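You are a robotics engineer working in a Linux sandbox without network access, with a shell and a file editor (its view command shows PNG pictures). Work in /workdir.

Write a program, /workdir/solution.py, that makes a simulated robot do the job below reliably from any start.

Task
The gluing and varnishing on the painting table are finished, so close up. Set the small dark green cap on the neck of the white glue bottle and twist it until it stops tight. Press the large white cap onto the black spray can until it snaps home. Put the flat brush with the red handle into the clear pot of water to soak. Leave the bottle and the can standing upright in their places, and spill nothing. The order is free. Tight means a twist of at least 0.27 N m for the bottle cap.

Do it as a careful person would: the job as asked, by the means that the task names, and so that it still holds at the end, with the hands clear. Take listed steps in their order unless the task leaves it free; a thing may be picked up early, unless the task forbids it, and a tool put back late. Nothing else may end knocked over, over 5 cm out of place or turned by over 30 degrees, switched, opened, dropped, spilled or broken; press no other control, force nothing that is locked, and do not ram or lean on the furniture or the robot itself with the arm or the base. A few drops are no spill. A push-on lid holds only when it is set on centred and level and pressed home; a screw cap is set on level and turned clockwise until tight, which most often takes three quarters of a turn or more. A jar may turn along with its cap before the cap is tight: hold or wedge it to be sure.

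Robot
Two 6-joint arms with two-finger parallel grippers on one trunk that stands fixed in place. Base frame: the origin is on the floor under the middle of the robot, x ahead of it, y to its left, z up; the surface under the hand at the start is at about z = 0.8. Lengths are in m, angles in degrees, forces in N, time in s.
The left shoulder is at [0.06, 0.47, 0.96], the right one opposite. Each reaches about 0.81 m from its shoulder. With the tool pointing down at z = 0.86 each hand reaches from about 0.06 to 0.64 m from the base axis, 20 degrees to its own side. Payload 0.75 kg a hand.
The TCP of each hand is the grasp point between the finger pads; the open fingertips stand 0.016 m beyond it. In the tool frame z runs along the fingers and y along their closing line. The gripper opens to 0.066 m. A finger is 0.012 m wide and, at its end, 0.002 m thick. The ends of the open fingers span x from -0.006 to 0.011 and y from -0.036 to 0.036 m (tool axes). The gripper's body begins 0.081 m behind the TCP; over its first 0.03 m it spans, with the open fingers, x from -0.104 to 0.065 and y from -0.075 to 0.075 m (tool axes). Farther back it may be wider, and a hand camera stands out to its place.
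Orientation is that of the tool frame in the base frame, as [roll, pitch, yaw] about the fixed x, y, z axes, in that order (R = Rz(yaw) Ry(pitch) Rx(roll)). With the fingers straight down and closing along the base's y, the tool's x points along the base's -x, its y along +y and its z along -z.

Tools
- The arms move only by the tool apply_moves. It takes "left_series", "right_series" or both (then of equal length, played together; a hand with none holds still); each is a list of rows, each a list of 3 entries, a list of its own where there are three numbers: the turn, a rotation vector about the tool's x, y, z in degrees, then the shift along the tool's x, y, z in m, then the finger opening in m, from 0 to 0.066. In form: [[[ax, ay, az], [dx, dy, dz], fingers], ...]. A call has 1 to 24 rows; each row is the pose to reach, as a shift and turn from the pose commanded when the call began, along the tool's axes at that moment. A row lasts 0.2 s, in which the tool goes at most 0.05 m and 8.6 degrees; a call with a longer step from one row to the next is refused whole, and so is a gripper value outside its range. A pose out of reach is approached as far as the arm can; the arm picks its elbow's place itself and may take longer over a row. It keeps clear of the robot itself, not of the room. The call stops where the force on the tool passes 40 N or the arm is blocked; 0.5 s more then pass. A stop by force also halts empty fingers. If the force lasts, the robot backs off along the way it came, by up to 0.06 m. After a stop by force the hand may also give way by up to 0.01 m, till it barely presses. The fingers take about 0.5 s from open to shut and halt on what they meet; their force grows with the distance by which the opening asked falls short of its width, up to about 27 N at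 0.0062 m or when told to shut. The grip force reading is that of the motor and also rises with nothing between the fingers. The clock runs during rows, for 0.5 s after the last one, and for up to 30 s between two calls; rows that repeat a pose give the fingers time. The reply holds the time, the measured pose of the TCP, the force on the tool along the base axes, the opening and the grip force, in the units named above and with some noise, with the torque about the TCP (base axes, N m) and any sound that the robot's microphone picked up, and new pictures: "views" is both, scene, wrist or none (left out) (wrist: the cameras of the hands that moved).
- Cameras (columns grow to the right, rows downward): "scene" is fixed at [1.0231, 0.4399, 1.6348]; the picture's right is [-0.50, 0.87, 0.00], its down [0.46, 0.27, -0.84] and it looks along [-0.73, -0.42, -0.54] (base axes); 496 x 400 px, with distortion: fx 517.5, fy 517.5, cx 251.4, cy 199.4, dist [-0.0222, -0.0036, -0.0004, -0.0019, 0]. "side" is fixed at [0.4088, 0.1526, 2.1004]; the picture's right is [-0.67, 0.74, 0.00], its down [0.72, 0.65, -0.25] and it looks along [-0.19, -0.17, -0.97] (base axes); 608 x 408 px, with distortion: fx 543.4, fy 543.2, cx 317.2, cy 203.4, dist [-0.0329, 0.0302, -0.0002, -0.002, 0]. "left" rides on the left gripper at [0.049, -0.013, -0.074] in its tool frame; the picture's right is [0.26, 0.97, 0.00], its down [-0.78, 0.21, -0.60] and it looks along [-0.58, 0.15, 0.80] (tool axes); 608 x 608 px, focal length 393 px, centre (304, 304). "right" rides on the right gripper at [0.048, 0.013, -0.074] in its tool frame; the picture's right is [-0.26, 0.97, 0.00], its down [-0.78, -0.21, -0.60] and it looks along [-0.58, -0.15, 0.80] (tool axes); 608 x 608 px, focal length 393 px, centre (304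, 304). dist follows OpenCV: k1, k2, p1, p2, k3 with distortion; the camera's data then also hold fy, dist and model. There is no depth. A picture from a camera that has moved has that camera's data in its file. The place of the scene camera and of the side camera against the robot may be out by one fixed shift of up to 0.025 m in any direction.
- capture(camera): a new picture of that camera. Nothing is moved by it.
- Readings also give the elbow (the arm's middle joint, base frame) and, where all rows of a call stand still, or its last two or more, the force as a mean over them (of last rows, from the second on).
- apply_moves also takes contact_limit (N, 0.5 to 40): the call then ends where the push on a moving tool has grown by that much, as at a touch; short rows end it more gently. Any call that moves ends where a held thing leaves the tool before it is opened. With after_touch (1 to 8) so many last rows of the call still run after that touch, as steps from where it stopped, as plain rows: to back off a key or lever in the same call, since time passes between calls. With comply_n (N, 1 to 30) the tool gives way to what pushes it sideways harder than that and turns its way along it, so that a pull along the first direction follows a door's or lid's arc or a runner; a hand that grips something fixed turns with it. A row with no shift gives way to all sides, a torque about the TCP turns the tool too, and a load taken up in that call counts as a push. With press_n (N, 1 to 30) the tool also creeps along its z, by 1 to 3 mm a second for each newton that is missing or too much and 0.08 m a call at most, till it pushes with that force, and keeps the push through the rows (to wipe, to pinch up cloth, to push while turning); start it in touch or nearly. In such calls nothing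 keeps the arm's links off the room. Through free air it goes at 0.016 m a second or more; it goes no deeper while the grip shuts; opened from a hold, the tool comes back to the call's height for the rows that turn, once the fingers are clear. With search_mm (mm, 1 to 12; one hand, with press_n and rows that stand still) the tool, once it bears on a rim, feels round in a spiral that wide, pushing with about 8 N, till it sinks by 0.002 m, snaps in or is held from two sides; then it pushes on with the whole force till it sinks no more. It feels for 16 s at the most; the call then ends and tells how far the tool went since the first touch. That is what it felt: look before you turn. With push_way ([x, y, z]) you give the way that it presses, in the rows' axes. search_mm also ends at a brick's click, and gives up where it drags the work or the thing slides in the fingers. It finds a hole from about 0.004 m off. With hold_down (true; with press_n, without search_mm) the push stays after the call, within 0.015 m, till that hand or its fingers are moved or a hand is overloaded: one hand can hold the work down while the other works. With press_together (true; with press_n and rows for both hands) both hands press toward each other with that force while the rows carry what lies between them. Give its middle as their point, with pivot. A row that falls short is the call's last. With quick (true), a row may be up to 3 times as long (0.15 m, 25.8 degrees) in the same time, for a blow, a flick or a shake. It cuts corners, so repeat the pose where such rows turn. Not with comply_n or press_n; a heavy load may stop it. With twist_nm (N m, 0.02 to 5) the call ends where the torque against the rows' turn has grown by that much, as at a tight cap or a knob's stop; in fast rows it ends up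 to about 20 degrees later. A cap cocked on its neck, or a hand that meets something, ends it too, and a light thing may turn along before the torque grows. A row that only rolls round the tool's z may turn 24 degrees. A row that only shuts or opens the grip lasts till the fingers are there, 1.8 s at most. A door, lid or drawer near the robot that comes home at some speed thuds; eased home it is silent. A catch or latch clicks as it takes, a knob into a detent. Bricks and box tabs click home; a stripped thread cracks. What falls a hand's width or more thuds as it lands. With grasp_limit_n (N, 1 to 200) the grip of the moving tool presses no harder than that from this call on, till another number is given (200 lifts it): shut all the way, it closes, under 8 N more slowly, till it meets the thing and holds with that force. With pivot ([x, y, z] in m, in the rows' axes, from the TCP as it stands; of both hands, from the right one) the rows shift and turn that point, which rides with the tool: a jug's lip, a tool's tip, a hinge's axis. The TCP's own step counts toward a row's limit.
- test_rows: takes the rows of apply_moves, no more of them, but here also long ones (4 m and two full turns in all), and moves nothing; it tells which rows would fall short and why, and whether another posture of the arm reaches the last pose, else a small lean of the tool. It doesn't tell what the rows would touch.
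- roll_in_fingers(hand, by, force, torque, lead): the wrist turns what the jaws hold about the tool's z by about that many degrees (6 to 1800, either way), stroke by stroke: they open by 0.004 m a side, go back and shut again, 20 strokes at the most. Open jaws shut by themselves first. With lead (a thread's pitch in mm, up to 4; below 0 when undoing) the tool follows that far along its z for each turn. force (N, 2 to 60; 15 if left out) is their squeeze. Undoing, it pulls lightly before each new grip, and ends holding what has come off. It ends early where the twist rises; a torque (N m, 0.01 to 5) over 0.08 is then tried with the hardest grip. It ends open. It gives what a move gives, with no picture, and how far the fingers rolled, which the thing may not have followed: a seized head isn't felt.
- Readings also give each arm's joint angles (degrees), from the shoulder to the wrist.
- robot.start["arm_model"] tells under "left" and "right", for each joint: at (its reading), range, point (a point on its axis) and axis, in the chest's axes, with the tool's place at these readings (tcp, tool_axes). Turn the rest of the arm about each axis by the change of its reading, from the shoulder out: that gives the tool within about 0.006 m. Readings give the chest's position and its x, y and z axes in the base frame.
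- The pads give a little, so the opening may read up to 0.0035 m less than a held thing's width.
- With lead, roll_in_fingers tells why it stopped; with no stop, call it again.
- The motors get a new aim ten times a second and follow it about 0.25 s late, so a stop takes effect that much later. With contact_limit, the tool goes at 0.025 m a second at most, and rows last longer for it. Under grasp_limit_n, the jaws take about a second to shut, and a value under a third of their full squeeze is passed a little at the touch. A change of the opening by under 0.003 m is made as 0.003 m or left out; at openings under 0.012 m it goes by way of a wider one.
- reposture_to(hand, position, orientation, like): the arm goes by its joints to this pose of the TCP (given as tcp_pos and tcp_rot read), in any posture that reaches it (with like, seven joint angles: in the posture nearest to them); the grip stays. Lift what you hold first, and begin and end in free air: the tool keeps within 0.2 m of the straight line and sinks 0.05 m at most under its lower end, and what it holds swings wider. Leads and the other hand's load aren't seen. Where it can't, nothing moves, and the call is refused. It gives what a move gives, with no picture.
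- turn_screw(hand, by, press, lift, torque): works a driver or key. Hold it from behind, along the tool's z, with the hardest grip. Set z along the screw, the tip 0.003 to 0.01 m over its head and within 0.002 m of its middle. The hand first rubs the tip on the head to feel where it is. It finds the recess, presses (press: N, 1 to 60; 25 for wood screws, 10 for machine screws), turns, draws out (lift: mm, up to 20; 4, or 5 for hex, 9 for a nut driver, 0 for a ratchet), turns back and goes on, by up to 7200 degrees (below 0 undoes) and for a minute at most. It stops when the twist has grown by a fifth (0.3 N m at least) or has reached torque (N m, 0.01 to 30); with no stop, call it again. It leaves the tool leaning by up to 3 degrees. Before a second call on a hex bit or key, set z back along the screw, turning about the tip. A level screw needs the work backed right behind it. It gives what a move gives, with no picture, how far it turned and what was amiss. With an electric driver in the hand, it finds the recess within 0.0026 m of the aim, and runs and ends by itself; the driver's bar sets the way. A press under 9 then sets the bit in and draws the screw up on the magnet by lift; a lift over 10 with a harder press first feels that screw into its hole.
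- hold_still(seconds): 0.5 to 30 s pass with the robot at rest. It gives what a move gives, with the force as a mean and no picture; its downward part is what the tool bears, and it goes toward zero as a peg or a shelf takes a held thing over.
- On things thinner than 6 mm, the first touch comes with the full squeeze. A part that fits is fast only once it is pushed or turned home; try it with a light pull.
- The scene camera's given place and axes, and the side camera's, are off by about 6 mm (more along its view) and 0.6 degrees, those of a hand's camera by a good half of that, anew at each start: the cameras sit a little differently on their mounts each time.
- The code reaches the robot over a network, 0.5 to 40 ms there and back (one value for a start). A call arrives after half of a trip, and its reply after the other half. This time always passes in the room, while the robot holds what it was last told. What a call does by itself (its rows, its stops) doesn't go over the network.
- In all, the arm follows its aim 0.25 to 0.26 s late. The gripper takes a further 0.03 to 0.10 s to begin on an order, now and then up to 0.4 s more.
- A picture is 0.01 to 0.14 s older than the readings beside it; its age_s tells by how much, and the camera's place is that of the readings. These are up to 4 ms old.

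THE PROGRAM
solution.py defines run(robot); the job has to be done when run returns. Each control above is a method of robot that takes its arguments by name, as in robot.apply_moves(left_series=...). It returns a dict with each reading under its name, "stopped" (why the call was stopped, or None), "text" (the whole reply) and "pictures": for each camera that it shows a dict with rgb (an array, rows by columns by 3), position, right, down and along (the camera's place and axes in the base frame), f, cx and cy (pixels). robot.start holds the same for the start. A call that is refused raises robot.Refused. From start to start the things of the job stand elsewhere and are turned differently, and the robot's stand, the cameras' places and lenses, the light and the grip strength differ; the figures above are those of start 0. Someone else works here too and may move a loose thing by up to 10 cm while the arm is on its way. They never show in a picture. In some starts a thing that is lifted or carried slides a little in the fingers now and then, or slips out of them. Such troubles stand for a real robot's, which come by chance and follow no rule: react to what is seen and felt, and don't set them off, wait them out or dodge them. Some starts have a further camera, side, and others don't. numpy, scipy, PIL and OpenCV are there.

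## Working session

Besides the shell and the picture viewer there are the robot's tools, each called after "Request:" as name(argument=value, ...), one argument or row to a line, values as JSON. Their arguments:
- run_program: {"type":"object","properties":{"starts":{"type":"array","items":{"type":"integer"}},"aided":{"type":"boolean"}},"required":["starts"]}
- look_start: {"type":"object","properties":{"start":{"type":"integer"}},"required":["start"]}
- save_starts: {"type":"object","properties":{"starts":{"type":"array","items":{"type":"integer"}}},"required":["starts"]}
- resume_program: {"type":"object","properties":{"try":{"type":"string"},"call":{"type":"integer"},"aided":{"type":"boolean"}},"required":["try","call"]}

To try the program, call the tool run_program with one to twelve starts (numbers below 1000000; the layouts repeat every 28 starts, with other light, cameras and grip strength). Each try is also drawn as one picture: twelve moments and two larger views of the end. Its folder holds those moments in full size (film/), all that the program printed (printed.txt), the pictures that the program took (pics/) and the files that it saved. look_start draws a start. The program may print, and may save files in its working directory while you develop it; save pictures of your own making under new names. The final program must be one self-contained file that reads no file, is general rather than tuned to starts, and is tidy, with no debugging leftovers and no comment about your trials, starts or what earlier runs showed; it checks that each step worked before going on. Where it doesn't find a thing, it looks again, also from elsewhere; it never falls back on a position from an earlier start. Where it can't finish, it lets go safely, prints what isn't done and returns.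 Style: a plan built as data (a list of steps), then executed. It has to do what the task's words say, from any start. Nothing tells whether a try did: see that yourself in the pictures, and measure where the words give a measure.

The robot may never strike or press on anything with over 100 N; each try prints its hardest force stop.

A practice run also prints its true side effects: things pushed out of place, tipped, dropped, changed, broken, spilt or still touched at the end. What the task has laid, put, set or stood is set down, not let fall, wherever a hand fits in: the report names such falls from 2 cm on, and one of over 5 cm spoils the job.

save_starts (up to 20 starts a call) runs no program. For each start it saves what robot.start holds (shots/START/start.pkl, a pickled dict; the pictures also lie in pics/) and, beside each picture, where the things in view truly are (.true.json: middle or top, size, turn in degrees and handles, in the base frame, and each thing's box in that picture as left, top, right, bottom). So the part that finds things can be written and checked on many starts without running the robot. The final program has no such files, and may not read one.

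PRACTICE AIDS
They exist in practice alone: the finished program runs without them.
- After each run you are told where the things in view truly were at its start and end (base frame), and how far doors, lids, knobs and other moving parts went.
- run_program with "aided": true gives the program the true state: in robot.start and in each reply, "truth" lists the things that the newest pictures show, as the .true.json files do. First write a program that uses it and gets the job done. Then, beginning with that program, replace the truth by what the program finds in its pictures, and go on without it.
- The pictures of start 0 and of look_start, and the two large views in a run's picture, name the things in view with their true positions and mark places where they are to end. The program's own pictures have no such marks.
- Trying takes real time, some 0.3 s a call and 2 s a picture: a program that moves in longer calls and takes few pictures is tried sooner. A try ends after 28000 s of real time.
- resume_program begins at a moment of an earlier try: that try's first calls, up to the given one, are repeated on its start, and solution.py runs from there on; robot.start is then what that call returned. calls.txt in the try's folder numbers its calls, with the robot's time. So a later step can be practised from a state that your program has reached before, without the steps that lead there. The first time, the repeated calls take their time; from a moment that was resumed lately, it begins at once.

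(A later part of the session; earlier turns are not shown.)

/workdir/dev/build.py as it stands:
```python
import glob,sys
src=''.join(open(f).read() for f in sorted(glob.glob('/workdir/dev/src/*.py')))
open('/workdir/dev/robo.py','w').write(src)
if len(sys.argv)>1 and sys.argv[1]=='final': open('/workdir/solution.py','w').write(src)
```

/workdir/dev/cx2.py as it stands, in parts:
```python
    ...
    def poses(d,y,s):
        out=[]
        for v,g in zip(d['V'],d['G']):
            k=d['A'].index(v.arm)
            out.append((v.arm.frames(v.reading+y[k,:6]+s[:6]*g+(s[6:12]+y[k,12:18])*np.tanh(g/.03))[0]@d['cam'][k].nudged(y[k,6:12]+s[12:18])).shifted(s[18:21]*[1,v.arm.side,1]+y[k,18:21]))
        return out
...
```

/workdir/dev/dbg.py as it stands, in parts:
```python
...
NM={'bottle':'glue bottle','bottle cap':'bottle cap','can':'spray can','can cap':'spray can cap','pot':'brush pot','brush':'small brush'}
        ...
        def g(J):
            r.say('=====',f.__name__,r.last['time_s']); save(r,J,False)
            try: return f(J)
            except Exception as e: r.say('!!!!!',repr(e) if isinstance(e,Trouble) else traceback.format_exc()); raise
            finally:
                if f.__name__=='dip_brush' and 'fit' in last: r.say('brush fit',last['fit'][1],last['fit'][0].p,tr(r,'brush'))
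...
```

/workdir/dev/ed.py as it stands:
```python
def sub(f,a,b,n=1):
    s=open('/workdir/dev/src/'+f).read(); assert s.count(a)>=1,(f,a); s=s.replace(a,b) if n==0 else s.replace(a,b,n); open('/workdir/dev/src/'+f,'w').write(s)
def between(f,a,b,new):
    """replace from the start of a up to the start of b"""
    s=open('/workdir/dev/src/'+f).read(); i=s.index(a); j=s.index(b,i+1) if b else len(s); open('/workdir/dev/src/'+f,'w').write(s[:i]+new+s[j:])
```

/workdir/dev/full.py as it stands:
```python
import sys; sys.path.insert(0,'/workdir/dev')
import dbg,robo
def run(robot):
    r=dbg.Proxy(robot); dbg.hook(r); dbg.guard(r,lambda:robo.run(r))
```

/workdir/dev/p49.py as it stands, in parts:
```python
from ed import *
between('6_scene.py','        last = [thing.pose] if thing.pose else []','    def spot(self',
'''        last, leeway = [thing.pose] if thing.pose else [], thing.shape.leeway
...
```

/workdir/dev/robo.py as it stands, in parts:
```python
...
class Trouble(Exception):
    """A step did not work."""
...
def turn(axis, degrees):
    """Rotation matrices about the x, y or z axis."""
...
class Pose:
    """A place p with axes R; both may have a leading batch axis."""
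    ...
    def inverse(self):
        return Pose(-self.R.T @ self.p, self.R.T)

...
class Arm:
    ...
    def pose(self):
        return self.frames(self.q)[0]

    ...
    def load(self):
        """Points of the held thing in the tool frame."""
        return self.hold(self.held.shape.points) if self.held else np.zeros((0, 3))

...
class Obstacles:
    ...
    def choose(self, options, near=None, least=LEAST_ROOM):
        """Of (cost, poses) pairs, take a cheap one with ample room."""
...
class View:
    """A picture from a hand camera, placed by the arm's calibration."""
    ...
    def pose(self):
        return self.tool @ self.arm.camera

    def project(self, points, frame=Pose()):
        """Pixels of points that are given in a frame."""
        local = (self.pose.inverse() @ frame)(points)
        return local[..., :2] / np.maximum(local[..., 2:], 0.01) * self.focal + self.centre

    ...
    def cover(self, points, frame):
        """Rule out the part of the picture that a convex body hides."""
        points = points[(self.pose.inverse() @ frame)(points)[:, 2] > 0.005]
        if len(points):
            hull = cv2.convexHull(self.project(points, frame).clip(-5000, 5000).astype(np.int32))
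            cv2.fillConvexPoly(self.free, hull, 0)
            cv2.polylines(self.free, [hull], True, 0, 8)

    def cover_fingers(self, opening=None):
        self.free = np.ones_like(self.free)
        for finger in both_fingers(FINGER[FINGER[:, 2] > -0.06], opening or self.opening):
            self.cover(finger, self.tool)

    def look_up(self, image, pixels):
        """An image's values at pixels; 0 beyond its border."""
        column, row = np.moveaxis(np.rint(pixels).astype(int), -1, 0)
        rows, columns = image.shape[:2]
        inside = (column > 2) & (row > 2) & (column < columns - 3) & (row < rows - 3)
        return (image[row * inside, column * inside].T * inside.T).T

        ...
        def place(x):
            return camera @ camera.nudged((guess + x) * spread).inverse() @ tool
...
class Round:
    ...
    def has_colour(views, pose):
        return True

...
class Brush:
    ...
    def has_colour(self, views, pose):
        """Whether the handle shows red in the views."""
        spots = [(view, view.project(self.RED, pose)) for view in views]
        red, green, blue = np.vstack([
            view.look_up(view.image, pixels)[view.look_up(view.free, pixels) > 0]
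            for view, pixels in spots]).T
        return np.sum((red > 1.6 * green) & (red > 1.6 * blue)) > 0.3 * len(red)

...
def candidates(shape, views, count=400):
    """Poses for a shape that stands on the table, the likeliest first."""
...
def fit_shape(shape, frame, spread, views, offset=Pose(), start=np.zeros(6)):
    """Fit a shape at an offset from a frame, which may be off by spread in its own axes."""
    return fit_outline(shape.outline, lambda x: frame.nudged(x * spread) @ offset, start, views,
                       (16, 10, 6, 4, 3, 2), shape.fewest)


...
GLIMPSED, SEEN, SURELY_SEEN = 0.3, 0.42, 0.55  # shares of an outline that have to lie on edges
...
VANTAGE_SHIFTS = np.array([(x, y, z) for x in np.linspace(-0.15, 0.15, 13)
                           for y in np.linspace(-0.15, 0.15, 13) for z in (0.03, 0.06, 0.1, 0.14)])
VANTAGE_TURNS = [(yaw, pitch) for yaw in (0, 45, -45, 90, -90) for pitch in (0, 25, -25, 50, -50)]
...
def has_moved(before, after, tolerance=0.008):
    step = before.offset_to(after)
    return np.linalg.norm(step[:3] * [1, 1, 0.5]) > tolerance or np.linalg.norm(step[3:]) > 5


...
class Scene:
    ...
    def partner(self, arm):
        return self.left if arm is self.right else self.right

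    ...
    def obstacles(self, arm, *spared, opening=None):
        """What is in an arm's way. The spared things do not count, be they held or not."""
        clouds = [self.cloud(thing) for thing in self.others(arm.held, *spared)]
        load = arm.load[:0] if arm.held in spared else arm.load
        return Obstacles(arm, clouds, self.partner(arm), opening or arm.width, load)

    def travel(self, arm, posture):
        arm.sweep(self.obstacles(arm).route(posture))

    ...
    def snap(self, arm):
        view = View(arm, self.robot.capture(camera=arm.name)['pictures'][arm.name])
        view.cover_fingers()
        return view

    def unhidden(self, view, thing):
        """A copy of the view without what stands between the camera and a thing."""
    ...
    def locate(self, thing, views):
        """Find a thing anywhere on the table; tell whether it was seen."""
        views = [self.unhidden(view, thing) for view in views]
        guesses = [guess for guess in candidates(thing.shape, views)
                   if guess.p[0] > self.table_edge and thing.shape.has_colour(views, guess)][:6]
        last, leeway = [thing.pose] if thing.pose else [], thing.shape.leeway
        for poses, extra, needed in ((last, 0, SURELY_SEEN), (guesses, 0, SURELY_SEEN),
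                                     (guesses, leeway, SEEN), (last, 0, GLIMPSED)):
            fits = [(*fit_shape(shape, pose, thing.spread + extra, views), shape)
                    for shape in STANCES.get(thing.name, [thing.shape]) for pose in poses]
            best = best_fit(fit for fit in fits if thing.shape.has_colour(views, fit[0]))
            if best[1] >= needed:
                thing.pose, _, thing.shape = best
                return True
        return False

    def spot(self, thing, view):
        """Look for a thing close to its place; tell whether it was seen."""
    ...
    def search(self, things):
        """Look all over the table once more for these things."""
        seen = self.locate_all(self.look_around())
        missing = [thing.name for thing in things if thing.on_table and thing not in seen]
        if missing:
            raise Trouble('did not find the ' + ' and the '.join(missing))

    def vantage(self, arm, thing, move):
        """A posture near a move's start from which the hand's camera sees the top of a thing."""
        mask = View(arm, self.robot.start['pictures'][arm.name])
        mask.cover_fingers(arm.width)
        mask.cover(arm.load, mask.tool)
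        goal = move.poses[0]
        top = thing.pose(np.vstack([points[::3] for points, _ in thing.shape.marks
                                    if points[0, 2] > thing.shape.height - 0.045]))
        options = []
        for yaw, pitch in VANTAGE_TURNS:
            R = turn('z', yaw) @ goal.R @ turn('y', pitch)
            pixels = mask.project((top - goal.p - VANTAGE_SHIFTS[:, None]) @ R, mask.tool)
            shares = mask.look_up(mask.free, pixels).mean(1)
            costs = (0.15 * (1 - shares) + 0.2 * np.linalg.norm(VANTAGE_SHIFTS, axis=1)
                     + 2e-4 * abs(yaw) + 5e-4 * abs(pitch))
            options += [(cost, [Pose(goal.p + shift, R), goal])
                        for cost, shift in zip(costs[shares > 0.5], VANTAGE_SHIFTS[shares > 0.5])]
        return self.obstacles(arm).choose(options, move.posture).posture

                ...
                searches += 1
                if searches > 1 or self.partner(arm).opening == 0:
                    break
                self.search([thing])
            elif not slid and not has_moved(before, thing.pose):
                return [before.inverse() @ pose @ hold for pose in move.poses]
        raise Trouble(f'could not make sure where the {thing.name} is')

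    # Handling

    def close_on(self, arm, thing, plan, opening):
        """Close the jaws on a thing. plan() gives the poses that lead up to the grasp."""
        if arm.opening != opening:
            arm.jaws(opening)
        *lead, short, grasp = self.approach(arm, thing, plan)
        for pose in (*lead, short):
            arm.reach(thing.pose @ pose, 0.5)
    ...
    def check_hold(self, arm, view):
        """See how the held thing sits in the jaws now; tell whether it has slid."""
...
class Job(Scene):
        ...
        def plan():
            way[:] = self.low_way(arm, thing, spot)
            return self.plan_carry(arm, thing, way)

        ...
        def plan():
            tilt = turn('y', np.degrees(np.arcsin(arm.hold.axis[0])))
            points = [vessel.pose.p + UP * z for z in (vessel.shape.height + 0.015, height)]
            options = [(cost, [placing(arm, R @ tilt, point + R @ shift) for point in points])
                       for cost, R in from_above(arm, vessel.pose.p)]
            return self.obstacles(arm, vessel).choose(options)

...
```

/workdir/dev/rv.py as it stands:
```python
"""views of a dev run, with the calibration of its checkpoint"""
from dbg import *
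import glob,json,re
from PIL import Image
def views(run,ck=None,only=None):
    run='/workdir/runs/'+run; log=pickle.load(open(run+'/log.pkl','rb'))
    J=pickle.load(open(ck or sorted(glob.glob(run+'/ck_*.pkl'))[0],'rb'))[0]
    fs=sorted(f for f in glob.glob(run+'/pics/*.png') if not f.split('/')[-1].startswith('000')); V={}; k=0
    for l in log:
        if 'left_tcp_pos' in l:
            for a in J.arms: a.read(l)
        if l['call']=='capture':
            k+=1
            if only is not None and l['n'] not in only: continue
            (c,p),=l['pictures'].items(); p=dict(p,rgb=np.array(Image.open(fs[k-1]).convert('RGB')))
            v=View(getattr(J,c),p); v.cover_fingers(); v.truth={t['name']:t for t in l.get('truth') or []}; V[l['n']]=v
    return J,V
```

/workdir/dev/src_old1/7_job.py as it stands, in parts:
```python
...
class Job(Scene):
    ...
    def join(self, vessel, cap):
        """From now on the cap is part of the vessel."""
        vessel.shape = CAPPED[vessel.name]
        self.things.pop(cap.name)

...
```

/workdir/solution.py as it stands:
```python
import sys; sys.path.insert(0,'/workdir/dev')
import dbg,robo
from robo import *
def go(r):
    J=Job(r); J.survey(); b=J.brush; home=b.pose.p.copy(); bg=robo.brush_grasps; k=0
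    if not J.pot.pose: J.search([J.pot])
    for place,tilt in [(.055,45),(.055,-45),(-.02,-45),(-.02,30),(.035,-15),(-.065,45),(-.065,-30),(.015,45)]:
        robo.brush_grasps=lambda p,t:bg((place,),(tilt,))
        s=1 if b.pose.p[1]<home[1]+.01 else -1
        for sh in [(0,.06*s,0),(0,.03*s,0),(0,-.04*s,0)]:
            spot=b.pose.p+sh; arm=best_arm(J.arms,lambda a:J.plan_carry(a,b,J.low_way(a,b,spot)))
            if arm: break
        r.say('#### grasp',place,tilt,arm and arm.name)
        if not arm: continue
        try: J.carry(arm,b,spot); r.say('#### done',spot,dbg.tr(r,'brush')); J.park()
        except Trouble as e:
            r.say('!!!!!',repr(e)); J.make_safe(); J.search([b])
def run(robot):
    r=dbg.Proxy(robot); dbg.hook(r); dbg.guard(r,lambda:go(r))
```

```bash
cd /workdir/dev; export OMP_NUM_THREADS=1; cat > t37.py <<'EOF'
"""support of true and false candidates at the survey"""
from rv import *
import sys
for d in sorted(sum([glob.glob('/workdir/runs/'+a+'*') for a in sys.argv[1:]],[])):
    run=d.split('/')[-1]
    J,V=views(run,sorted(glob.glob(d+'/ck_*.pkl'))[1],only=set(range(36))); W=list(V.values())[:14]; o=[]
    T={}
    for v in W: T.update(v.truth)
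    for name in SHAPES:
        th=J.things[name]; U=[J.unhidden(v,th) for v in W]; c=np.array(T[NM[name]]['centre'])
        G=[g for g in candidates(th.shape,U) if g.p[0]>J.table_edge and th.shape.has_colour(U,g)][:6]
        F=[fit_shape(th.shape,g,th.spread,U) for g in G]
        near=lambda f:np.linalg.norm((f[0].p-c)[:2])<.014
        o.append('%s %.2f/%.2f'%(name,max([f[1] for f in F if near(f)],default=0),max([f[1] for f in F if not near(f)],default=0)))
    print(run,' | '.join(o),flush=True)
EOF
(timeout 560 python t37.py 042 > y1.txt 2>&1 &) ; timeout 560 python t37.py 049 > y2.txt 2>&1; sleep 15; cat y1.txt y2.txt
```

```text
042_start126 bottle 0.66/0.23 | bottle cap 0.69/0.26 | can 0.53/0.21 | can cap 0.83/0.34 | pot 0.55/0.22 | brush 0.63/0.38
042_start131 bottle 0.73/0.22 | bottle cap 0.82/0.33 | can 0.62/0.20 | can cap 0.87/0.40 | pot 0.58/0.22 | brush 0.67/0.44
042_start146 bottle 0.73/0.28 | bottle cap 0.83/0.30 | can 0.52/0.27 | can cap 0.86/0.34 | pot 0.58/0.26 | brush 0.61/0.40
042_start147 bottle 0.65/0.24 | bottle cap 0.72/0.26 | can 0.50/0.25 | can cap 0.82/0.31 | pot 0.54/0.21 | brush 0.59/0.40
042_start148 bottle 0.71/0.23 | bottle cap 0.76/0.30 | can 0.50/0.26 | can cap 0.88/0.37 | pot 0.54/0.22 | brush 0.64/0.39
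042_start149 bottle 0.66/0.25 | bottle cap 0.81/0.30 | can 0.59/0.22 | can cap 0.82/0.41 | pot 0.56/0.24 | brush 0.61/0.36
042_start151 bottle 0.64/0.32 | bottle cap 0.60/0.21 | can 0.42/0.27 | can cap 0.63/0.30 | pot 0.48/0.20 | brush 0.60/0.40
042_start152 bottle 0.67/0.21 | bottle cap 0.81/0.28 | can 0.53/0.20 | can cap 0.80/0.40 | pot 0.55/0.21 | brush 0.62/0.42
042_start153 bottle 0.64/0.34 | bottle cap 0.77/0.33 | can 0.57/0.20 | can cap 0.88/0.36 | pot 0.57/0.22 | brush 0.58/0.37
042_start154 bottle 0.60/0.23 | bottle cap 0.71/0.25 | can 0.57/0.21 | can cap 0.82/0.40 | pot 0.53/0.20 | brush 0.65/0.41
042_start155 bottle 0.71/0.23 | bottle cap 0.79/0.31 | can 0.52/0.20 | can cap 0.81/0.33 | pot 0.61/0.22 | brush 0.70/0.48
042_start156 bottle 0.73/0.21 | bottle cap 0.78/0.36 | can 0.63/0.26 | can cap 0.90/0.41 | pot 0.58/0.21 | brush 0.65/0.40
049_start157 bottle 0.69/0.24 | bottle cap 0.82/0.30 | can 0.54/0.30 | can cap 0.82/0.41 | pot 0.57/0.22 | brush 0.64/0.36
049_start158 bottle 0.72/0.21 | bottle cap 0.86/0.27 | can 0.60/0.20 | can cap 0.89/0.39 | pot 0.59/0.23 | brush 0.67/0.41
049_start159 bottle 0.63/0.23 | bottle cap 0.67/0.31 | can 0.45/0.18 | can cap 0.76/0.37 | pot 0.52/0.18 | brush 0.57/0.39
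049_start160 bottle 0.65/0.25 | bottle cap 0.76/0.26 | can 0.54/0.26 | can cap 0.89/0.35 | pot 0.51/0.22 | brush 0.65/0.46
049_start161 bottle 0.65/0.20 | bottle cap 0.64/0.30 | can 0.51/0.21 | can cap 0.77/0.32 | pot 0.53/0.21 | brush 0.55/0.38
049_start162 bottle 0.68/0.25 | bottle cap 0.74/0.26 | can 0.60/0.16 | can cap 0.87/0.44 | pot 0.56/0.18 | brush 0.60/0.38
049_start163 bottle 0.67/0.21 | bottle cap 0.72/0.24 | can 0.44/0.26 | can cap 0.88/0.34 | pot 0.54/0.22 | brush 0.59/0.38
049_start164 bottle 0.74/0.25 | bottle cap 0.82/0.31 | can 0.62/0.29 | can cap 0.88/0.36 | pot 0.61/0.22 | brush 0.64/0.41
049_start165 bottle 0.60/0.25 | bottle cap 0.66/0.31 | can 0.50/0.16 | can cap 0.80/0.29 | pot 0.48/0.21 | brush 0.56/0.35
049_start166 bottle 0.76/0.25 | bottle cap 0.74/0.33 | can 0.55/0.19 | can cap 0.88/0.32 | pot 0.59/0.23 | brush 0.61/0.36
049_start167 bottle 0.65/0.20 | bottle cap 0.76/0.26 | can 0.51/0.24 | can cap 0.76/0.35 | pot 0.59/0.20 | brush 0.61/0.35
049_start168 bottle 0.75/0.22 | bottle cap 0.84/0.34 | can 0.61/0.21 | can cap 0.85/0.41 | pot 0.60/0.23 | brush 0.65/0.38
```

```bash
cd /workdir/dev; export OMP_NUM_THREADS=1; cat > p51.py <<'EOF'
from ed import *
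f='6_scene.py'
sub(f,"(guesses, leeway, SEEN), (last, 0, GLIMPSED)):","(guesses, leeway, SEEN), (last or guesses, 0, GLIMPSED)):")
between(f,'    def vantage(self','    # Handling','''    def vantage(self, arm, thing, move, avoid):
        """A posture near a move's start from which the hand's camera sees the top of a thing."""
        mask = View(arm, self.robot.start['pictures'][arm.name])
        mask.cover_fingers(arm.width)
        mask.cover(arm.load, mask.tool)
        goal, shifts, options = move.poses[0], VANTAGE_SHIFTS, []
        for point in avoid:
            shifts = shifts[np.linalg.norm(goal.p + shifts - point, axis=1) > 0.06]
        top = thing.pose(np.vstack([points[::3] for points, _ in thing.shape.marks
                                    if points[0, 2] > thing.shape.height - 0.045]))
        for yaw, pitch in VANTAGE_TURNS:
            R = turn('z', yaw) @ goal.R @ turn('y', pitch)
            pixels = mask.project((top - goal.p - shifts[:, None]) @ R, mask.tool)
            shares = mask.look_up(mask.free, pixels).mean(1)
            costs = (0.15 * (1 - shares) + 0.2 * np.linalg.norm(shifts, axis=1)
                     + 2e-4 * abs(yaw) + 5e-4 * abs(pitch))
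            options += [(cost, [Pose(goal.p + shift, R), goal])
                        for cost, shift in zip(costs[shares > 0.5], shifts[shares > 0.5])]
        return self.obstacles(arm).choose(options, move.posture).posture

    def approach(self, arm, thing, plan):
        """Go close to a thing and make sure of its place.

        plan() gives the move to be made there. Its poses are returned in the thing's frame: those
        of the tool or, if the hand holds something, those of its load.
        """
        missed_from = []
        for _ in range(6):
            move, before, hold = plan(), thing.pose, arm.hold if arm.held else Pose()
            self.travel(arm, self.vantage(arm, thing, move, missed_from))
            view = self.snap(arm)
            slid = arm.held and self.check_hold(arm, view)
            if not self.spot(thing, view):
                missed_from.append(arm.pose.p)
                if len(missed_from) == 1 and self.partner(arm).opening > 0:
                    self.search([thing])
            elif not slid and not has_moved(before, thing.pose):
                return [before.inverse() @ pose @ hold for pose in move.poses]
        raise Trouble(f'could not make sure where the {thing.name} is')

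''')
EOF
python p51.py; python build.py; awk 'length>100' robo.py; cp full.py ../solution.py
```

```text
(no output)
```

Request:
run_program(
  starts=[169,170,171,172,173,174,175,176,177,179,180,181],
  aided=true,
)

```text
start 169: the program ran to its end; ended at 461 s after 295 calls; force stops 0; side effects: none; picture: runs/052_start169/film.png
truly, at the start (base frame, m): glue bottle middle [0.396, 0.223, 0.878], turned 85.0 degrees; spray can middle [0.415, -0.164, 0.905], turned -87.0 degrees; small brush middle [0.321, -0.005, 0.805], turned 90.0 degrees; brush pot middle [0.404, 0.009, 0.86], turned -3.0 degrees; spray nozzle middle [0.415, -0.164, 1.022], slid to -0.0 (shut 0.0, open 0.003); spray can cap middle [0.31, -0.26, 0.827], turned -90.0 degrees; bottle cap middle [0.29, 0.18, 0.809], turned -90.0 degrees
truly, at the end (base frame, m): glue bottle middle [0.397, 0.225, 0.878], turned 86.0 degrees; spray can middle [0.415, -0.164, 0.905], turned -87.0 degrees; small brush middle [0.419, 0.024, 0.892], turned -139.0 degrees; brush pot middle [0.404, 0.009, 0.86], turned -3.0 degrees; bottle cap middle [0.397, 0.225, 0.951], turned 89.0 degrees; spray can cap middle [0.415, -0.164, 1.016], turned -60.0 degrees; spray nozzle middle [0.415, -0.164, 1.022], slid to -0.0 (shut 0.0, open 0.003)
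truly, parts that move: spray nozzle slides from 0 (shut) to 3 (open) mm: -0 at the start, -0 to -0 on the way, -0 at the end
The painting table is closed up.

start 170: the program ran to its end; ended at 497 s after 318 calls; force stops 0; side effects: none; picture: runs/052_start170/film.png
truly, at the start (base frame, m): glue bottle middle [0.427, 0.229, 0.878], turned 172.0 degrees; spray can middle [0.464, -0.196, 0.905], turned 35.0 degrees; small brush middle [0.31, 0.044, 0.805], turned 71.0 degrees; brush pot middle [0.435, 0.003, 0.86], turned -16.0 degrees; spray nozzle middle [0.464, -0.196, 1.022], slid to -0.0 (shut 0.0, open 0.003); bottle cap middle [0.34, 0.18, 0.809], turned -90.0 degrees; spray can cap middle [0.36, -0.26, 0.827], turned -90.0 degrees
truly, at the end (base frame, m): glue bottle middle [0.431, 0.226, 0.878], turned 172.0 degrees; spray can middle [0.464, -0.196, 0.905], turned 35.0 degrees; small brush middle [0.441, 0.014, 0.887], turned -118.0 degrees; brush pot middle [0.435, 0.003, 0.86], turned -16.0 degrees; spray can cap middle [0.464, -0.196, 1.016], turned -133.0 degrees; spray nozzle middle [0.464, -0.196, 1.022], slid to -0.0 (shut 0.0, open 0.003); bottle cap middle [0.431, 0.226, 0.951], turned 64.0 degrees
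truly, parts that move: spray nozzle slides from 0 (shut) to 3 (open) mm: -0 at the start, -0 to -0 on the way, -0 at the end
The painting table is closed up.

start 171: the program ran to its end; ended at 739 s after 476 calls; force stops 0; side effects: none; picture: runs/052_start171/film.png
truly, at the start (base frame, m): glue bottle middle [0.404, 0.104, 0.878], turned 84.0 degrees; spray can middle [0.46, -0.204, 0.905], turned 50.0 degrees; small brush middle [0.314, -0.14, 0.805], turned 99.0 degrees; brush pot middle [0.419, -0.064, 0.86], turned -90.0 degrees; spray nozzle middle [0.46, -0.204, 1.022], slid to -0.0 (shut 0.0, open 0.003); bottle cap middle [0.34, 0.13, 0.809], turned -90.0 degrees; spray can cap middle [0.36, -0.31, 0.827], turned -90.0 degrees
truly, at the end (base frame, m): glue bottle middle [0.405, 0.102, 0.878], turned 81.0 degrees; spray can middle [0.46, -0.204, 0.905], turned 50.0 degrees; small brush middle [0.434, -0.046, 0.894], turned -131.0 degrees; brush pot middle [0.419, -0.064, 0.86], turned -90.0 degrees; spray can cap middle [0.46, -0.204, 1.016], turned -69.0 degrees; spray nozzle middle [0.46, -0.204, 1.022], slid to -0.0 (shut 0.0, open 0.003); bottle cap middle [0.405, 0.102, 0.951], turned 87.0 degrees
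truly, parts that move: spray nozzle slides from 0 (shut) to 3 (open) mm: -0 at the start, -0 to -0 on the way, -0 at the end
Trouble while trying to put the brush into the pot: the brush is not where it was.
The painting table is closed up.

start 172: the program ran to its end; ended at 498 s after 279 calls; force stops 0; side effects: none; picture: runs/052_start172/film.png
truly, at the start (base frame, m): glue bottle middle [0.4, 0.054, 0.878], turned -131.0 degrees; spray can middle [0.468, -0.268, 0.905], turned 172.0 degrees; small brush middle [0.292, -0.032, 0.805], turned -67.0 degrees; brush pot middle [0.452, -0.129, 0.86], turned -79.0 degrees; spray nozzle middle [0.468, -0.268, 1.022], slid to -0.0 (shut 0.0, open 0.003); bottle cap middle [0.34, 0.13, 0.809], turned -90.0 degrees; spray can cap middle [0.36, -0.31, 0.827], turned -90.0 degrees
truly, at the end (base frame, m): glue bottle middle [0.401, 0.058, 0.878], turned -131.0 degrees; spray can middle [0.466, -0.266, 0.905], turned 173.0 degrees; small brush middle [0.464, -0.124, 0.887], turned -161.0 degrees; brush pot middle [0.452, -0.129, 0.86], turned -79.0 degrees; spray can cap middle [0.466, -0.266, 1.016], turned -128.0 degrees; spray nozzle middle [0.466, -0.266, 1.022], slid to -0.0 (shut 0.0, open 0.003); bottle cap middle [0.401, 0.058, 0.951], turned 70.0 degrees
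truly, parts that move: spray nozzle slides from 0 (shut) to 3 (open) mm: -0 at the start, -0 to -0 on the way, -0 at the end
Trouble while trying to put the brush into the pot: the brush is not where it was.
The painting table is closed up.

start 173: the program ran to its end; ended at 615 s after 385 calls; force stops 0; side effects: none; picture: runs/052_start173/film.png
truly, at the start (base frame, m): glue bottle middle [0.424, 0.248, 0.878], turned -2.0 degrees; spray can middle [0.301, -0.168, 0.905], turned 130.0 degrees; small brush middle [0.356, 0.06, 0.805], turned 179.0 degrees; brush pot middle [0.413, -0.035, 0.86], turned 14.0 degrees; spray nozzle middle [0.301, -0.168, 1.022], slid to -0.0 (shut 0.0, open 0.003); bottle cap middle [0.34, 0.18, 0.809], turned -90.0 degrees; spray can cap middle [0.36, -0.26, 0.827], turned -90.0 degrees
truly, at the end (base frame, m): glue bottle middle [0.423, 0.251, 0.878], turned -2.0 degrees; spray can middle [0.301, -0.168, 0.905], turned 130.0 degrees; small brush middle [0.422, -0.056, 0.893], turned 112.0 degrees; brush pot middle [0.413, -0.035, 0.86], turned 14.0 degrees; spray can cap middle [0.301, -0.168, 1.016], turned -119.0 degrees; bottle cap middle [0.423, 0.251, 0.951], turned 134.0 degrees
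truly, parts that move: spray nozzle slides from 0 (shut) to 3 (open) mm: -0 at the start, -0 to -0 on the way, -0 at the end
Trouble while trying to set the green cap on the glue bottle: stopped in row 3 (left hand): the held thing left the tool; the commanded pose is now the measured one.
The painting table is closed up.

start 174: the program ran to its end; ended at 520 s after 352 calls; force stops 0; side effects: none; picture: runs/052_start174/film.png
truly, at the start (base frame, m): glue bottle middle [0.407, 0.226, 0.878], turned -3.0 degrees; spray can middle [0.401, -0.171, 0.905], turned 129.0 degrees; small brush middle [0.246, -0.034, 0.805], turned -74.0 degrees; brush pot middle [0.37, -0.042, 0.86], turned 124.0 degrees; spray nozzle middle [0.401, -0.171, 1.022], slid to -0.0 (shut 0.0, open 0.003); bottle cap middle [0.29, 0.18, 0.809], turned -90.0 degrees; spray can cap middle [0.31, -0.26, 0.827], turned -90.0 degrees
truly, at the end (base frame, m): glue bottle middle [0.408, 0.227, 0.878], turned -3.0 degrees; spray can middle [0.401, -0.171, 0.905], turned 129.0 degrees; small brush middle [0.383, -0.063, 0.894], turned 113.0 degrees; brush pot middle [0.37, -0.042, 0.86], turned 124.0 degrees; spray can cap middle [0.401, -0.171, 1.016], turned -55.0 degrees; spray nozzle middle [0.401, -0.171, 1.022], slid to -0.0 (shut 0.0, open 0.003); bottle cap middle [0.408, 0.227, 0.951], turned 106.0 degrees
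truly, parts that move: spray nozzle slides from 0 (shut) to 3 (open) mm: -0 at the start, -0 to -0 on the way, -0 at the end
The painting table is closed up.

start 175: the program ran to its end; ended at 561 s after 349 calls; force stops 0; side effects: none; picture: runs/052_start175/film.png
truly, at the start (base frame, m): glue bottle middle [0.417, 0.104, 0.878], turned 108.0 degrees; spray can middle [0.46, -0.264, 0.905], turned -170.0 degrees; small brush middle [0.369, -0.005, 0.805], turned 10.0 degrees; brush pot middle [0.426, -0.129, 0.86], turned -170.0 degrees; spray nozzle middle [0.46, -0.264, 1.022], slid to -0.0 (shut 0.0, open 0.003); bottle cap middle [0.34, 0.13, 0.809], turned -90.0 degrees; spray can cap middle [0.36, -0.31, 0.827], turned -90.0 degrees
truly, at the end (base frame, m): glue bottle middle [0.417, 0.104, 0.878], turned 108.0 degrees; spray can middle [0.464, -0.272, 0.905], turned -171.0 degrees; small brush middle [0.436, -0.121, 0.887], turned -149.0 degrees; brush pot middle [0.426, -0.129, 0.86], turned -170.0 degrees; spray can cap middle [0.464, -0.272, 1.016], turned -50.0 degrees; spray nozzle middle [0.464, -0.272, 1.022], slid to -0.0 (shut 0.0, open 0.003); bottle cap middle [0.417, 0.104, 0.951], turned 110.0 degrees
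truly, parts that move: spray nozzle slides from 0 (shut) to 3 (open) mm: -0 at the start, -0 to -0 on the way, -0 at the end
Trouble while trying to put the brush into the pot: stopped in row 8 (right hand): the held thing left the tool; the commanded pose is now the measured one.
The painting table is closed up.

start 176: the program ran to its end; ended at 474 s after 266 calls; force stops 0; side effects: none; picture: runs/052_start176/film.png
truly, at the start (base frame, m): glue bottle middle [0.391, 0.112, 0.878], turned -96.0 degrees; spray can middle [0.463, -0.127, 0.905], turned -136.0 degrees; small brush middle [0.321, -0.095, 0.805], turned -110.0 degrees; brush pot middle [0.446, -0.002, 0.86], turned 99.0 degrees; spray nozzle middle [0.463, -0.127, 1.022], slid to -0.0 (shut 0.0, open 0.003); spray can cap middle [0.36, -0.26, 0.827], turned -90.0 degrees; bottle cap middle [0.34, 0.18, 0.809], turned -90.0 degrees
truly, at the end (base frame, m): glue bottle middle [0.391, 0.112, 0.878], turned -102.0 degrees; spray can middle [0.463, -0.127, 0.905], turned -136.0 degrees; small brush middle [0.471, 0.008, 0.896], turned -160.0 degrees; brush pot middle [0.446, -0.002, 0.86], turned 99.0 degrees; spray can cap middle [0.463, -0.127, 1.016], turned -88.0 degrees; spray nozzle middle [0.463, -0.127, 1.022], slid to -0.0 (shut 0.0, open 0.003); bottle cap middle [0.391, 0.112, 0.951], turned 133.0 degrees
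truly, parts that move: spray nozzle slides from 0 (shut) to 3 (open) mm: -0 at the start, -0 to -0 on the way, -0 at the end
The painting table is closed up.

start 177: the program ran to its end; ended at 493 s after 328 calls; force stops 0; side effects: none; picture: runs/052_start177/film.png
truly, at the start (base frame, m): glue bottle middle [0.509, 0.113, 0.878], turned 15.0 degrees; spray can middle [0.516, -0.231, 0.905], turned 49.0 degrees; small brush middle [0.333, -0.093, 0.805], turned -84.0 degrees; brush pot middle [0.473, -0.041, 0.86], turned -121.0 degrees; spray nozzle middle [0.516, -0.231, 1.022], slid to -0.0 (shut 0.0, open 0.003); bottle cap middle [0.39, 0.18, 0.809], turned -90.0 degrees; spray can cap middle [0.41, -0.26, 0.827], turned -90.0 degrees
truly, at the end (base frame, m): glue bottle middle [0.511, 0.115, 0.878], turned 15.0 degrees; spray can middle [0.515, -0.231, 0.905], turned 48.0 degrees; small brush middle [0.495, -0.024, 0.897], turned -153.0 degrees; brush pot middle [0.473, -0.041, 0.86], turned -121.0 degrees; spray can cap middle [0.515, -0.231, 1.016], turned -125.0 degrees; spray nozzle middle [0.515, -0.231, 1.022], slid to -0.0 (shut 0.0, open 0.003); bottle cap middle [0.511, 0.115, 0.951], turned 74.0 degrees
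truly, parts that move: spray nozzle slides from 0 (shut) to 3 (open) mm: -0 at the start, -0 to -0 on the way, -0 at the end
The painting table is closed up.

start 179: the program ran to its end; ended at 462 s after 287 calls; force stops 0; side effects: none; picture: runs/052_start179/film.png
truly, at the start (base frame, m): glue bottle middle [0.355, 0.193, 0.878], turned 19.0 degrees; spray can middle [0.413, -0.203, 0.905], turned -23.0 degrees; small brush middle [0.278, -0.104, 0.805], turned 73.0 degrees; brush pot middle [0.392, 0.005, 0.86], turned -116.0 degrees; spray nozzle middle [0.413, -0.203, 1.022], slid to -0.0 (shut 0.0, open 0.003); spray can cap middle [0.31, -0.26, 0.827], turned -90.0 degrees; bottle cap middle [0.29, 0.18, 0.809], turned -90.0 degrees
truly, at the end (base frame, m): glue bottle middle [0.356, 0.194, 0.878], turned 15.0 degrees; spray can middle [0.418, -0.215, 0.905], turned -20.0 degrees; small brush middle [0.402, 0.013, 0.887], turned -141.0 degrees; brush pot middle [0.392, 0.005, 0.86], turned -116.0 degrees; spray can cap middle [0.418, -0.215, 1.016], turned -120.0 degrees; spray nozzle middle [0.418, -0.215, 1.022], slid to -0.0 (shut 0.0, open 0.003); bottle cap middle [0.356, 0.194, 0.951], turned 68.0 degrees
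truly, parts that move: spray nozzle slides from 0 (shut) to 3 (open) mm: -0 at the start, -0 to -0 on the way, -0 at the end
The painting table is closed up.

start 180: the program ran to its end; ended at 458 s after 288 calls; force stops 0; side effects: none; picture: runs/052_start180/film.png
truly, at the start (base frame, m): glue bottle middle [0.404, 0.094, 0.878], turned -108.0 degrees; spray can middle [0.329, -0.202, 0.905], turned 162.0 degrees; small brush middle [0.297, -0.026, 0.805], turned 64.0 degrees; brush pot middle [0.446, -0.036, 0.86], turned 3.0 degrees; spray nozzle middle [0.329, -0.202, 1.022], slid to -0.0 (shut 0.0, open 0.003); bottle cap middle [0.34, 0.13, 0.809], turned -90.0 degrees; spray can cap middle [0.36, -0.31, 0.827], turned -90.0 degrees
truly, at the end (base frame, m): glue bottle middle [0.406, 0.09, 0.878], turned -114.0 degrees; spray can middle [0.329, -0.202, 0.905], turned 162.0 degrees; small brush middle [0.468, -0.024, 0.895], turned -151.0 degrees; brush pot middle [0.446, -0.036, 0.86], turned 4.0 degrees; spray can cap middle [0.329, -0.202, 1.016], turned -95.0 degrees; spray nozzle middle [0.329, -0.202, 1.022], slid to -0.0 (shut 0.0, open 0.003); bottle cap middle [0.406, 0.09, 0.951], turned 45.0 degrees
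truly, parts that move: spray nozzle slides from 0 (shut) to 3 (open) mm: -0 at the start, -0 to -0 on the way, -0 at the end
The painting table is closed up.

start 181: the program ran to its end; ended at 1087 s after 619 calls; force stops 0; side effects: none; picture: runs/052_start181/film.png
truly, at the start (base frame, m): glue bottle middle [0.473, 0.139, 0.878], turned -62.0 degrees; spray can middle [0.517, -0.267, 0.905], turned -41.0 degrees; small brush middle [0.377, -0.033, 0.805], turned 96.0 degrees; brush pot middle [0.48, -0.024, 0.86], turned -160.0 degrees; spray nozzle middle [0.517, -0.267, 1.022], slid to -0.0 (shut 0.0, open 0.003); spray can cap middle [0.41, -0.31, 0.827], turned -90.0 degrees; bottle cap middle [0.39, 0.13, 0.809], turned -90.0 degrees
truly, at the end (base frame, m): glue bottle middle [0.476, 0.141, 0.878], turned -62.0 degrees; spray can middle [0.517, -0.267, 0.905], turned -41.0 degrees; small brush middle [0.476, 0.081, 0.805], turned -138.0 degrees; brush pot middle [0.48, -0.024, 0.86], turned -160.0 degrees; spray can cap middle [0.517, -0.267, 1.016], turned -44.0 degrees; spray nozzle middle [0.517, -0.267, 1.022], slid to -0.0 (shut 0.0, open 0.003); bottle cap middle [0.476, 0.141, 0.951], turned -144.0 degrees
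truly, parts that move: spray nozzle slides from 0 (shut) to 3 (open) mm: -0 at the start, -0 to -0 on the way, -0 at the end
Trouble while trying to put the brush into the pot: stopped in row 15 (right hand): the held thing left the tool; the commanded pose is now the measured one.
Trouble while trying to put the brush into the pot: the left hand has no room to work.
Trouble while trying to put the brush into the pot: the left hand has no room to work.
Trouble while trying to put the brush into the pot: the left hand has no room to work.
Trouble while trying to put the brush into the pot: the left hand has no room to work.
Trouble while trying to put the brush into the pot: the left hand has no room to work.
Not done: put the brush into the pot.
```

```bash
cd /workdir/dev; for r in 052_start181 052_start175 049_start157 049_start167 042_start153; do echo "== $r"; sed -n '/===== take_brush/,/!!!!!/p' /workdir/runs/$r/dev.txt | awk '/!!!!!/{print; exit}{print}' | grep "hold\|jaws\|>>\|=====" | tail -7 | cut -c1-170; done
```

```text
== 052_start181
 76 ===== take_brush 149.9
 77 jaws right 0.048 -> 0.0481 at [0.269, -0.3479, 1.1611]
 89 jaws right 0.0 -> 0.0156 at [0.3832, -0.1044, 0.8175]
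 92 hold brush sup 0.91 p [-48.2, 0.6, 45.5] change [8.3, 0.3, 7.9] [-0.0, 10.7, -0.2] w 0.0153 truth ([0.377, -0.033, 0.833], 97.0, 10)
 92 ===== dip_brush 170.6
 96 hold brush sup 0.77 p [-47.0, 0.5, 46.9] change [1.3, -0.1, 1.4] [0.3, 2.0, -0.0] w 0.0153 truth ([0.37, -0.128, 1.066], -111.0, 80)
 97    >> apply_moves ['heard: thud', 'stopped in row 15 (right hand): the held thing left the tool; the commanded pose is now the measured one']
== 052_start175
 67 ===== take_brush 142.5
 68 jaws right 0.048 -> 0.048 at [0.2707, -0.3482, 1.1623]
 78 jaws right 0.0 -> 0.0154 at [0.2969, -0.0143, 0.8181]
 81 hold brush sup 0.95 p [-56.3, 1.7, 34.3] change [1.1, 1.4, -3.6] [-0.1, 0.3, -0.4] w 0.0154 truth ([0.369, -0.004, 0.848], 11.0, 1)
 81 ===== dip_brush 161.1
 82    >> apply_moves ['stopped in row 8 (right hand): the held thing left the tool; the commanded pose is now the measured one']
== 049_start157
 82 hold brush sup 0.65 p [-37.0, -7.4, 27.1] change [20.4, 0.7, -11.0] [0.1, 18.3, 0.4] w 0.0154 truth ([0.256, -0.15, 0.841], -71.0, 5)
 82 ===== dip_brush 156.5
 86 hold brush sup 0.7 p [-40.0, -7.9, 28.9] change [-3.0, -0.4, 1.8] [0.5, -2.5, 0.6] w 0.0149 truth ([0.284, 0.07, 1.04], 98.0, 59)
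 88 hold brush sup 0.75 p [-36.1, -6.8, 23.4] change [1.7, -0.2, -0.5] [-0.1, 1.9, -0.2] w 0.0149 truth ([0.288, 0.094, 1.039], 102.0, 64)
 91 hold brush sup 0.69 p [-33.3, -6.7, 21.2] change [3.8, -0.1, -1.6] [-0.4, 3.0, -0.6] w 0.0149 truth ([0.39, -0.034, 1.0], 101.0, 63)
 93 hold brush sup 0.8 p [-35.0, -5.8, 22.2] change [-1.5, 0.3, 2.9] [0.1, 0.9, 0.0] w 0.0149 truth ([0.434, 0.151, 1.035], 107.0, 46)
 95    >> apply_moves ['heard: thud', 'stopped in row 4 (left hand): the held thing left the tool; the commanded pose is now the measured one']
== 049_start167
 66 ===== take_brush 136.0
 67 jaws right 0.048 -> 0.048 at [0.2712, -0.3471, 1.1611]
 82 jaws right 0.0 -> 0.0152 at [0.278, -0.1118, 0.8173]
 85 hold brush sup 0.77 p [-56.9, -1.1, 37.3] change [-0.3, -1.1, -1.5] [0.2, 0.2, 1.3] w 0.0152 truth ([0.26, -0.043, 0.846], 100.0, 2)
 85 ===== dip_brush 160.6
 86    >> apply_moves ['stopped in row 18 (right hand): the held thing left the tool; the commanded pose is now the measured one']
== 042_start153
 68 ===== take_brush 149.4
 69 jaws right 0.048 -> 0.0479 at [0.2694, -0.3501, 1.1634]
 84 jaws right 0.0 -> 0.0155 at [0.3806, -0.102, 0.8196]
 87 hold brush sup 0.83 p [-52.8, -0.5, 36.8] change [2.4, 0.4, -1.3] [-0.0, 0.4, 0.6] w 0.0155 truth ([0.376, -0.033, 0.844], 95.0, 1)
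 87 ===== dip_brush 173.5
 91 hold brush sup 0.75 p [-49.1, -0.3, 40.3] change [3.7, 0.2, 3.5] [0.1, 6.0, 0.1] w 0.0155 truth ([0.351, -0.115, 1.063], -115.0, 74)
 94    >> apply_moves ['heard: thud', 'stopped in row 24 (right hand): the held thing left the tool; the commanded pose is now the measured one']
```

View /workdir/runs/052_start181/film.png

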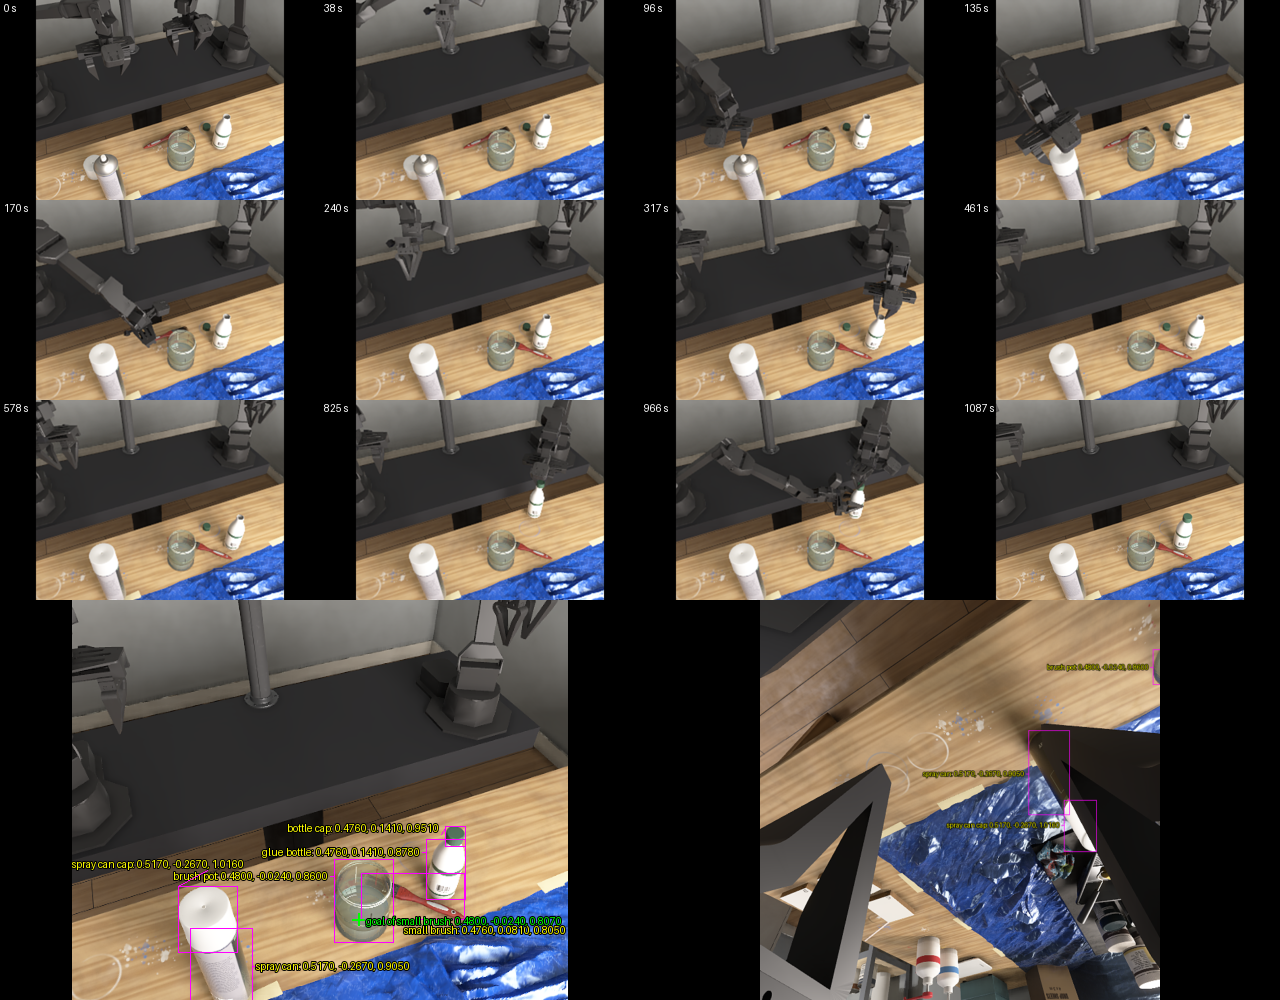

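```bash
cd /workdir/dev; cat > t38.py <<'EOF'
import glob,re,numpy as np
for d in sorted(glob.glob('/workdir/runs/0[345]*')):
    r=d.split('/')[-1]
    if r[:3] not in ('036','037','039','040','042','049','052'): continue
    o=[]; cur=None; seq=[]
    def flush(end):
        global seq,cur
        if cur and seq:
            P=np.array([s[0] for s in seq]); 
            if cur=='brush':
                A=np.cumsum([s[1] for s in seq]); big=np.abs(A).max()>7
                if big or end: o.append('brush piv %s%s'%(np.round(A).astype(int).tolist(),end))
            else:
                z=P[:,2]-(P[0,2]-seq[0][2]); 
                if np.abs(z).max()>3.5 or end: o.append('%s dz %s%s'%(cur,np.round(z).astype(int).tolist(),end))
        seq=[]; cur=None
    for l in open(d+'/dev.txt'):
        m=re.search(r'hold (.*?) sup \S+ p (\[.*?\]) change (\[.*?\]) (\[.*?\])',l)
        if m: cur=m[1]; seq.append((eval(m[2]),eval(m[4])[1],eval(m[3])[2]))
        elif '>>' in l and 'left the tool' in l:
            if not cur: o.append('DROP before any look')
            flush(' DROP')
        elif ' jaws ' in l: flush('')
    if o: print(r,'; '.join(o))
EOF
python t38.py | cut -c1-260
```

```text
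036_start101 brush piv [10, 11, 11]
036_start107 DROP before any look
036_start109 brush piv [1] DROP
036_start113 brush piv [1, 9, 9, 9]
036_start117 can cap dz [2, 2, 2, -10]; can cap dz [-1, -1, -1, -12] DROP; can cap dz [7, 7, 7]; brush piv [7, 14, 20, 25, 24, 27]; brush piv [-10, -7, -11]
036_start47 can cap dz [5, 4, 5, 3]; bottle dz [6, 7, 6, 6, 6, 6, 6, 7]
036_start61 brush piv [6, 6, 7]
036_start64 brush piv [12] DROP
037_start109 can cap dz [0, 0, 0, -12]; bottle dz [0, 0, 0, 0] DROP; bottle dz [0, 0] DROP
037_start121 can cap dz [0, 5, 5]; bottle dz [13, 14, 14, 14, 14, 13]
037_start122 can cap dz [11, 10, 10, 11]; can cap dz [9, 12, 12, 11, 14]; can cap dz [4, 2, 2, 2, 2, 1]; can cap dz [10, 12, 13, 15]; can cap dz [9, 10, 10, 12]; can cap dz [4, 3, 3, 2, 3, 3, 6]; bottle dz [3, 4, 3, 2, 2, 2, 2, 2, 2, 2]
037_start126 brush piv [22, 22, 22, 22, 22, 22]; bottle dz [2, 2, 2, 2, 15, 15]
037_start128 brush piv [2, 13, 13, 13]
037_start130 bottle dz [-1, -1, -1, -1, 13, 12, 11, 11]
039_start117 brush piv [1, 11, 22, 28, 33, 34]
039_start122 can cap dz [10, 11, 11]; brush piv [-3, -3, -10, -10, -10]; bottle dz [2, 1, 2, 15, 15, 15, 15, 15]
039_start131 can cap dz [7, 7, 7]; bottle dz [6, 6, 6, 6, 6, 6, 6, 6]
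039_start133 bottle dz [1, -3, 0, -10, -10, -10, -10, -11]
039_start134 brush piv [2, 12, 6, 7, 4]; bottle dz [1, 0, 0, 3, 4, 7, 3, 3]; bottle dz [0, 0, 0, 0, 4, 4, 4, 4]
039_start135 can cap dz [0, 4, 4]; brush piv [3, 4, 4, 5, 41, 41, 40]
039_start136 can cap dz [6, 6, 6, 3, 3, 3]; bottle dz [1, 1, 1, 1, -2, 5, 4, 1]
039_start137 can cap dz [8, 9, 8]; brush piv [7, 4, 3]
039_start150 can cap dz [10, 10, 10]; brush piv [-7, -9, -13]; bottle dz [15, 15, 15, 15, 15, 15, 15, 15, 15, 15]
039_start178 can cap dz [10, 9, 9]; bottle dz [3, 3, 3, 3, 3, 2, 3, 5, 5, 5]; bottle dz [14, 14, 14, 14, 14, 14, 14, 14, 14, 14]
039_start66 can cap dz [12, 12, 11]; bottle dz [15, 15, 15, 15, 15, 15, 15, 15, 15, 15, 15, 15]
040_start126 can cap dz [0, 2, 7, 6]
040_start131 can cap dz [8, 8, 7]; bottle dz [6, 6, 6, 6, 6, 5, 5, 6]; bottle dz [13, 23, 4]
040_start135 brush piv [-2, -4, -21, -15]; brush piv [-2, -3, -21, -11]
040_start138 can cap dz [2, 5, 4]; brush piv [0] DROP; brush piv [-1, 1] DROP
040_start140 brush piv [-7, -8, -6]
040_start144 brush piv [3, 8, 9, 9]; bottle cap dz [0, -4, -4]
042_start126 can cap dz [0, 3, 9]
042_start131 can cap dz [8, 8, 8]; bottle dz [6, 6, 6, 6, 6, 6, 6, 6]; bottle dz [-3, -4, -4, -2, -2, -2, -2, -2]
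042_start146 can cap dz [-4, -5, -5]
042_start147 brush piv [11, 10, 10]; bottle dz [1, 0, -1, 5, 5, 6]
042_start152 brush piv [11, 29, 29, 31]
042_start153 brush piv [0, 6] DROP
049_start157 brush piv [18, 16, 18, 21, 22] DROP
049_start158 can cap dz [3, 3, 5]; brush piv [13, 26]; brush piv [1, 1, 2, 15, 27, 27]; brush piv [6, 7, 10]
049_start159 can cap dz [10, 9, 9]
049_start161 bottle dz [1] DROP
049_start162 brush piv [-1, 2, 5, 6, 7, 8, 13, 18]; brush piv [0, 3, 10, 10, 13]; bottle dz [1, 0, 0, 1, 1, 4, 1, 1]
049_start164 can cap dz [8, 8, 8]; brush piv [6, 7, 7]; bottle dz [5, 5, 5, 5, 7, 7, 7, 6]
049_start165 brush piv [16, 14, 14]
049_start166 can cap dz [4, 1, 1]; brush piv [2] DROP; brush piv [13, 18, 22]; bottle dz [1, 1, 1, 1] DROP
049_start167 brush piv [0] DROP
052_start171 can cap dz [0, 4, 4, 7]; brush piv [-4, -9, -9]
052_start173 can cap dz [2, 6, 6, 4]; bottle dz [0, -1] DROP
052_start174 brush piv [1, 7, 7, 8]
052_start175 brush piv [0] DROP
052_start176 can cap dz [-1, 5, 6]
052_start177 bottle dz [-2, -2, -2, 11, 11, 11, 11, 11]
052_start181 can cap dz [2, 5, 3, 3]; brush piv [11, 13] DROP; bottle dz [8, 10, 10, 9, 10, 10]
```

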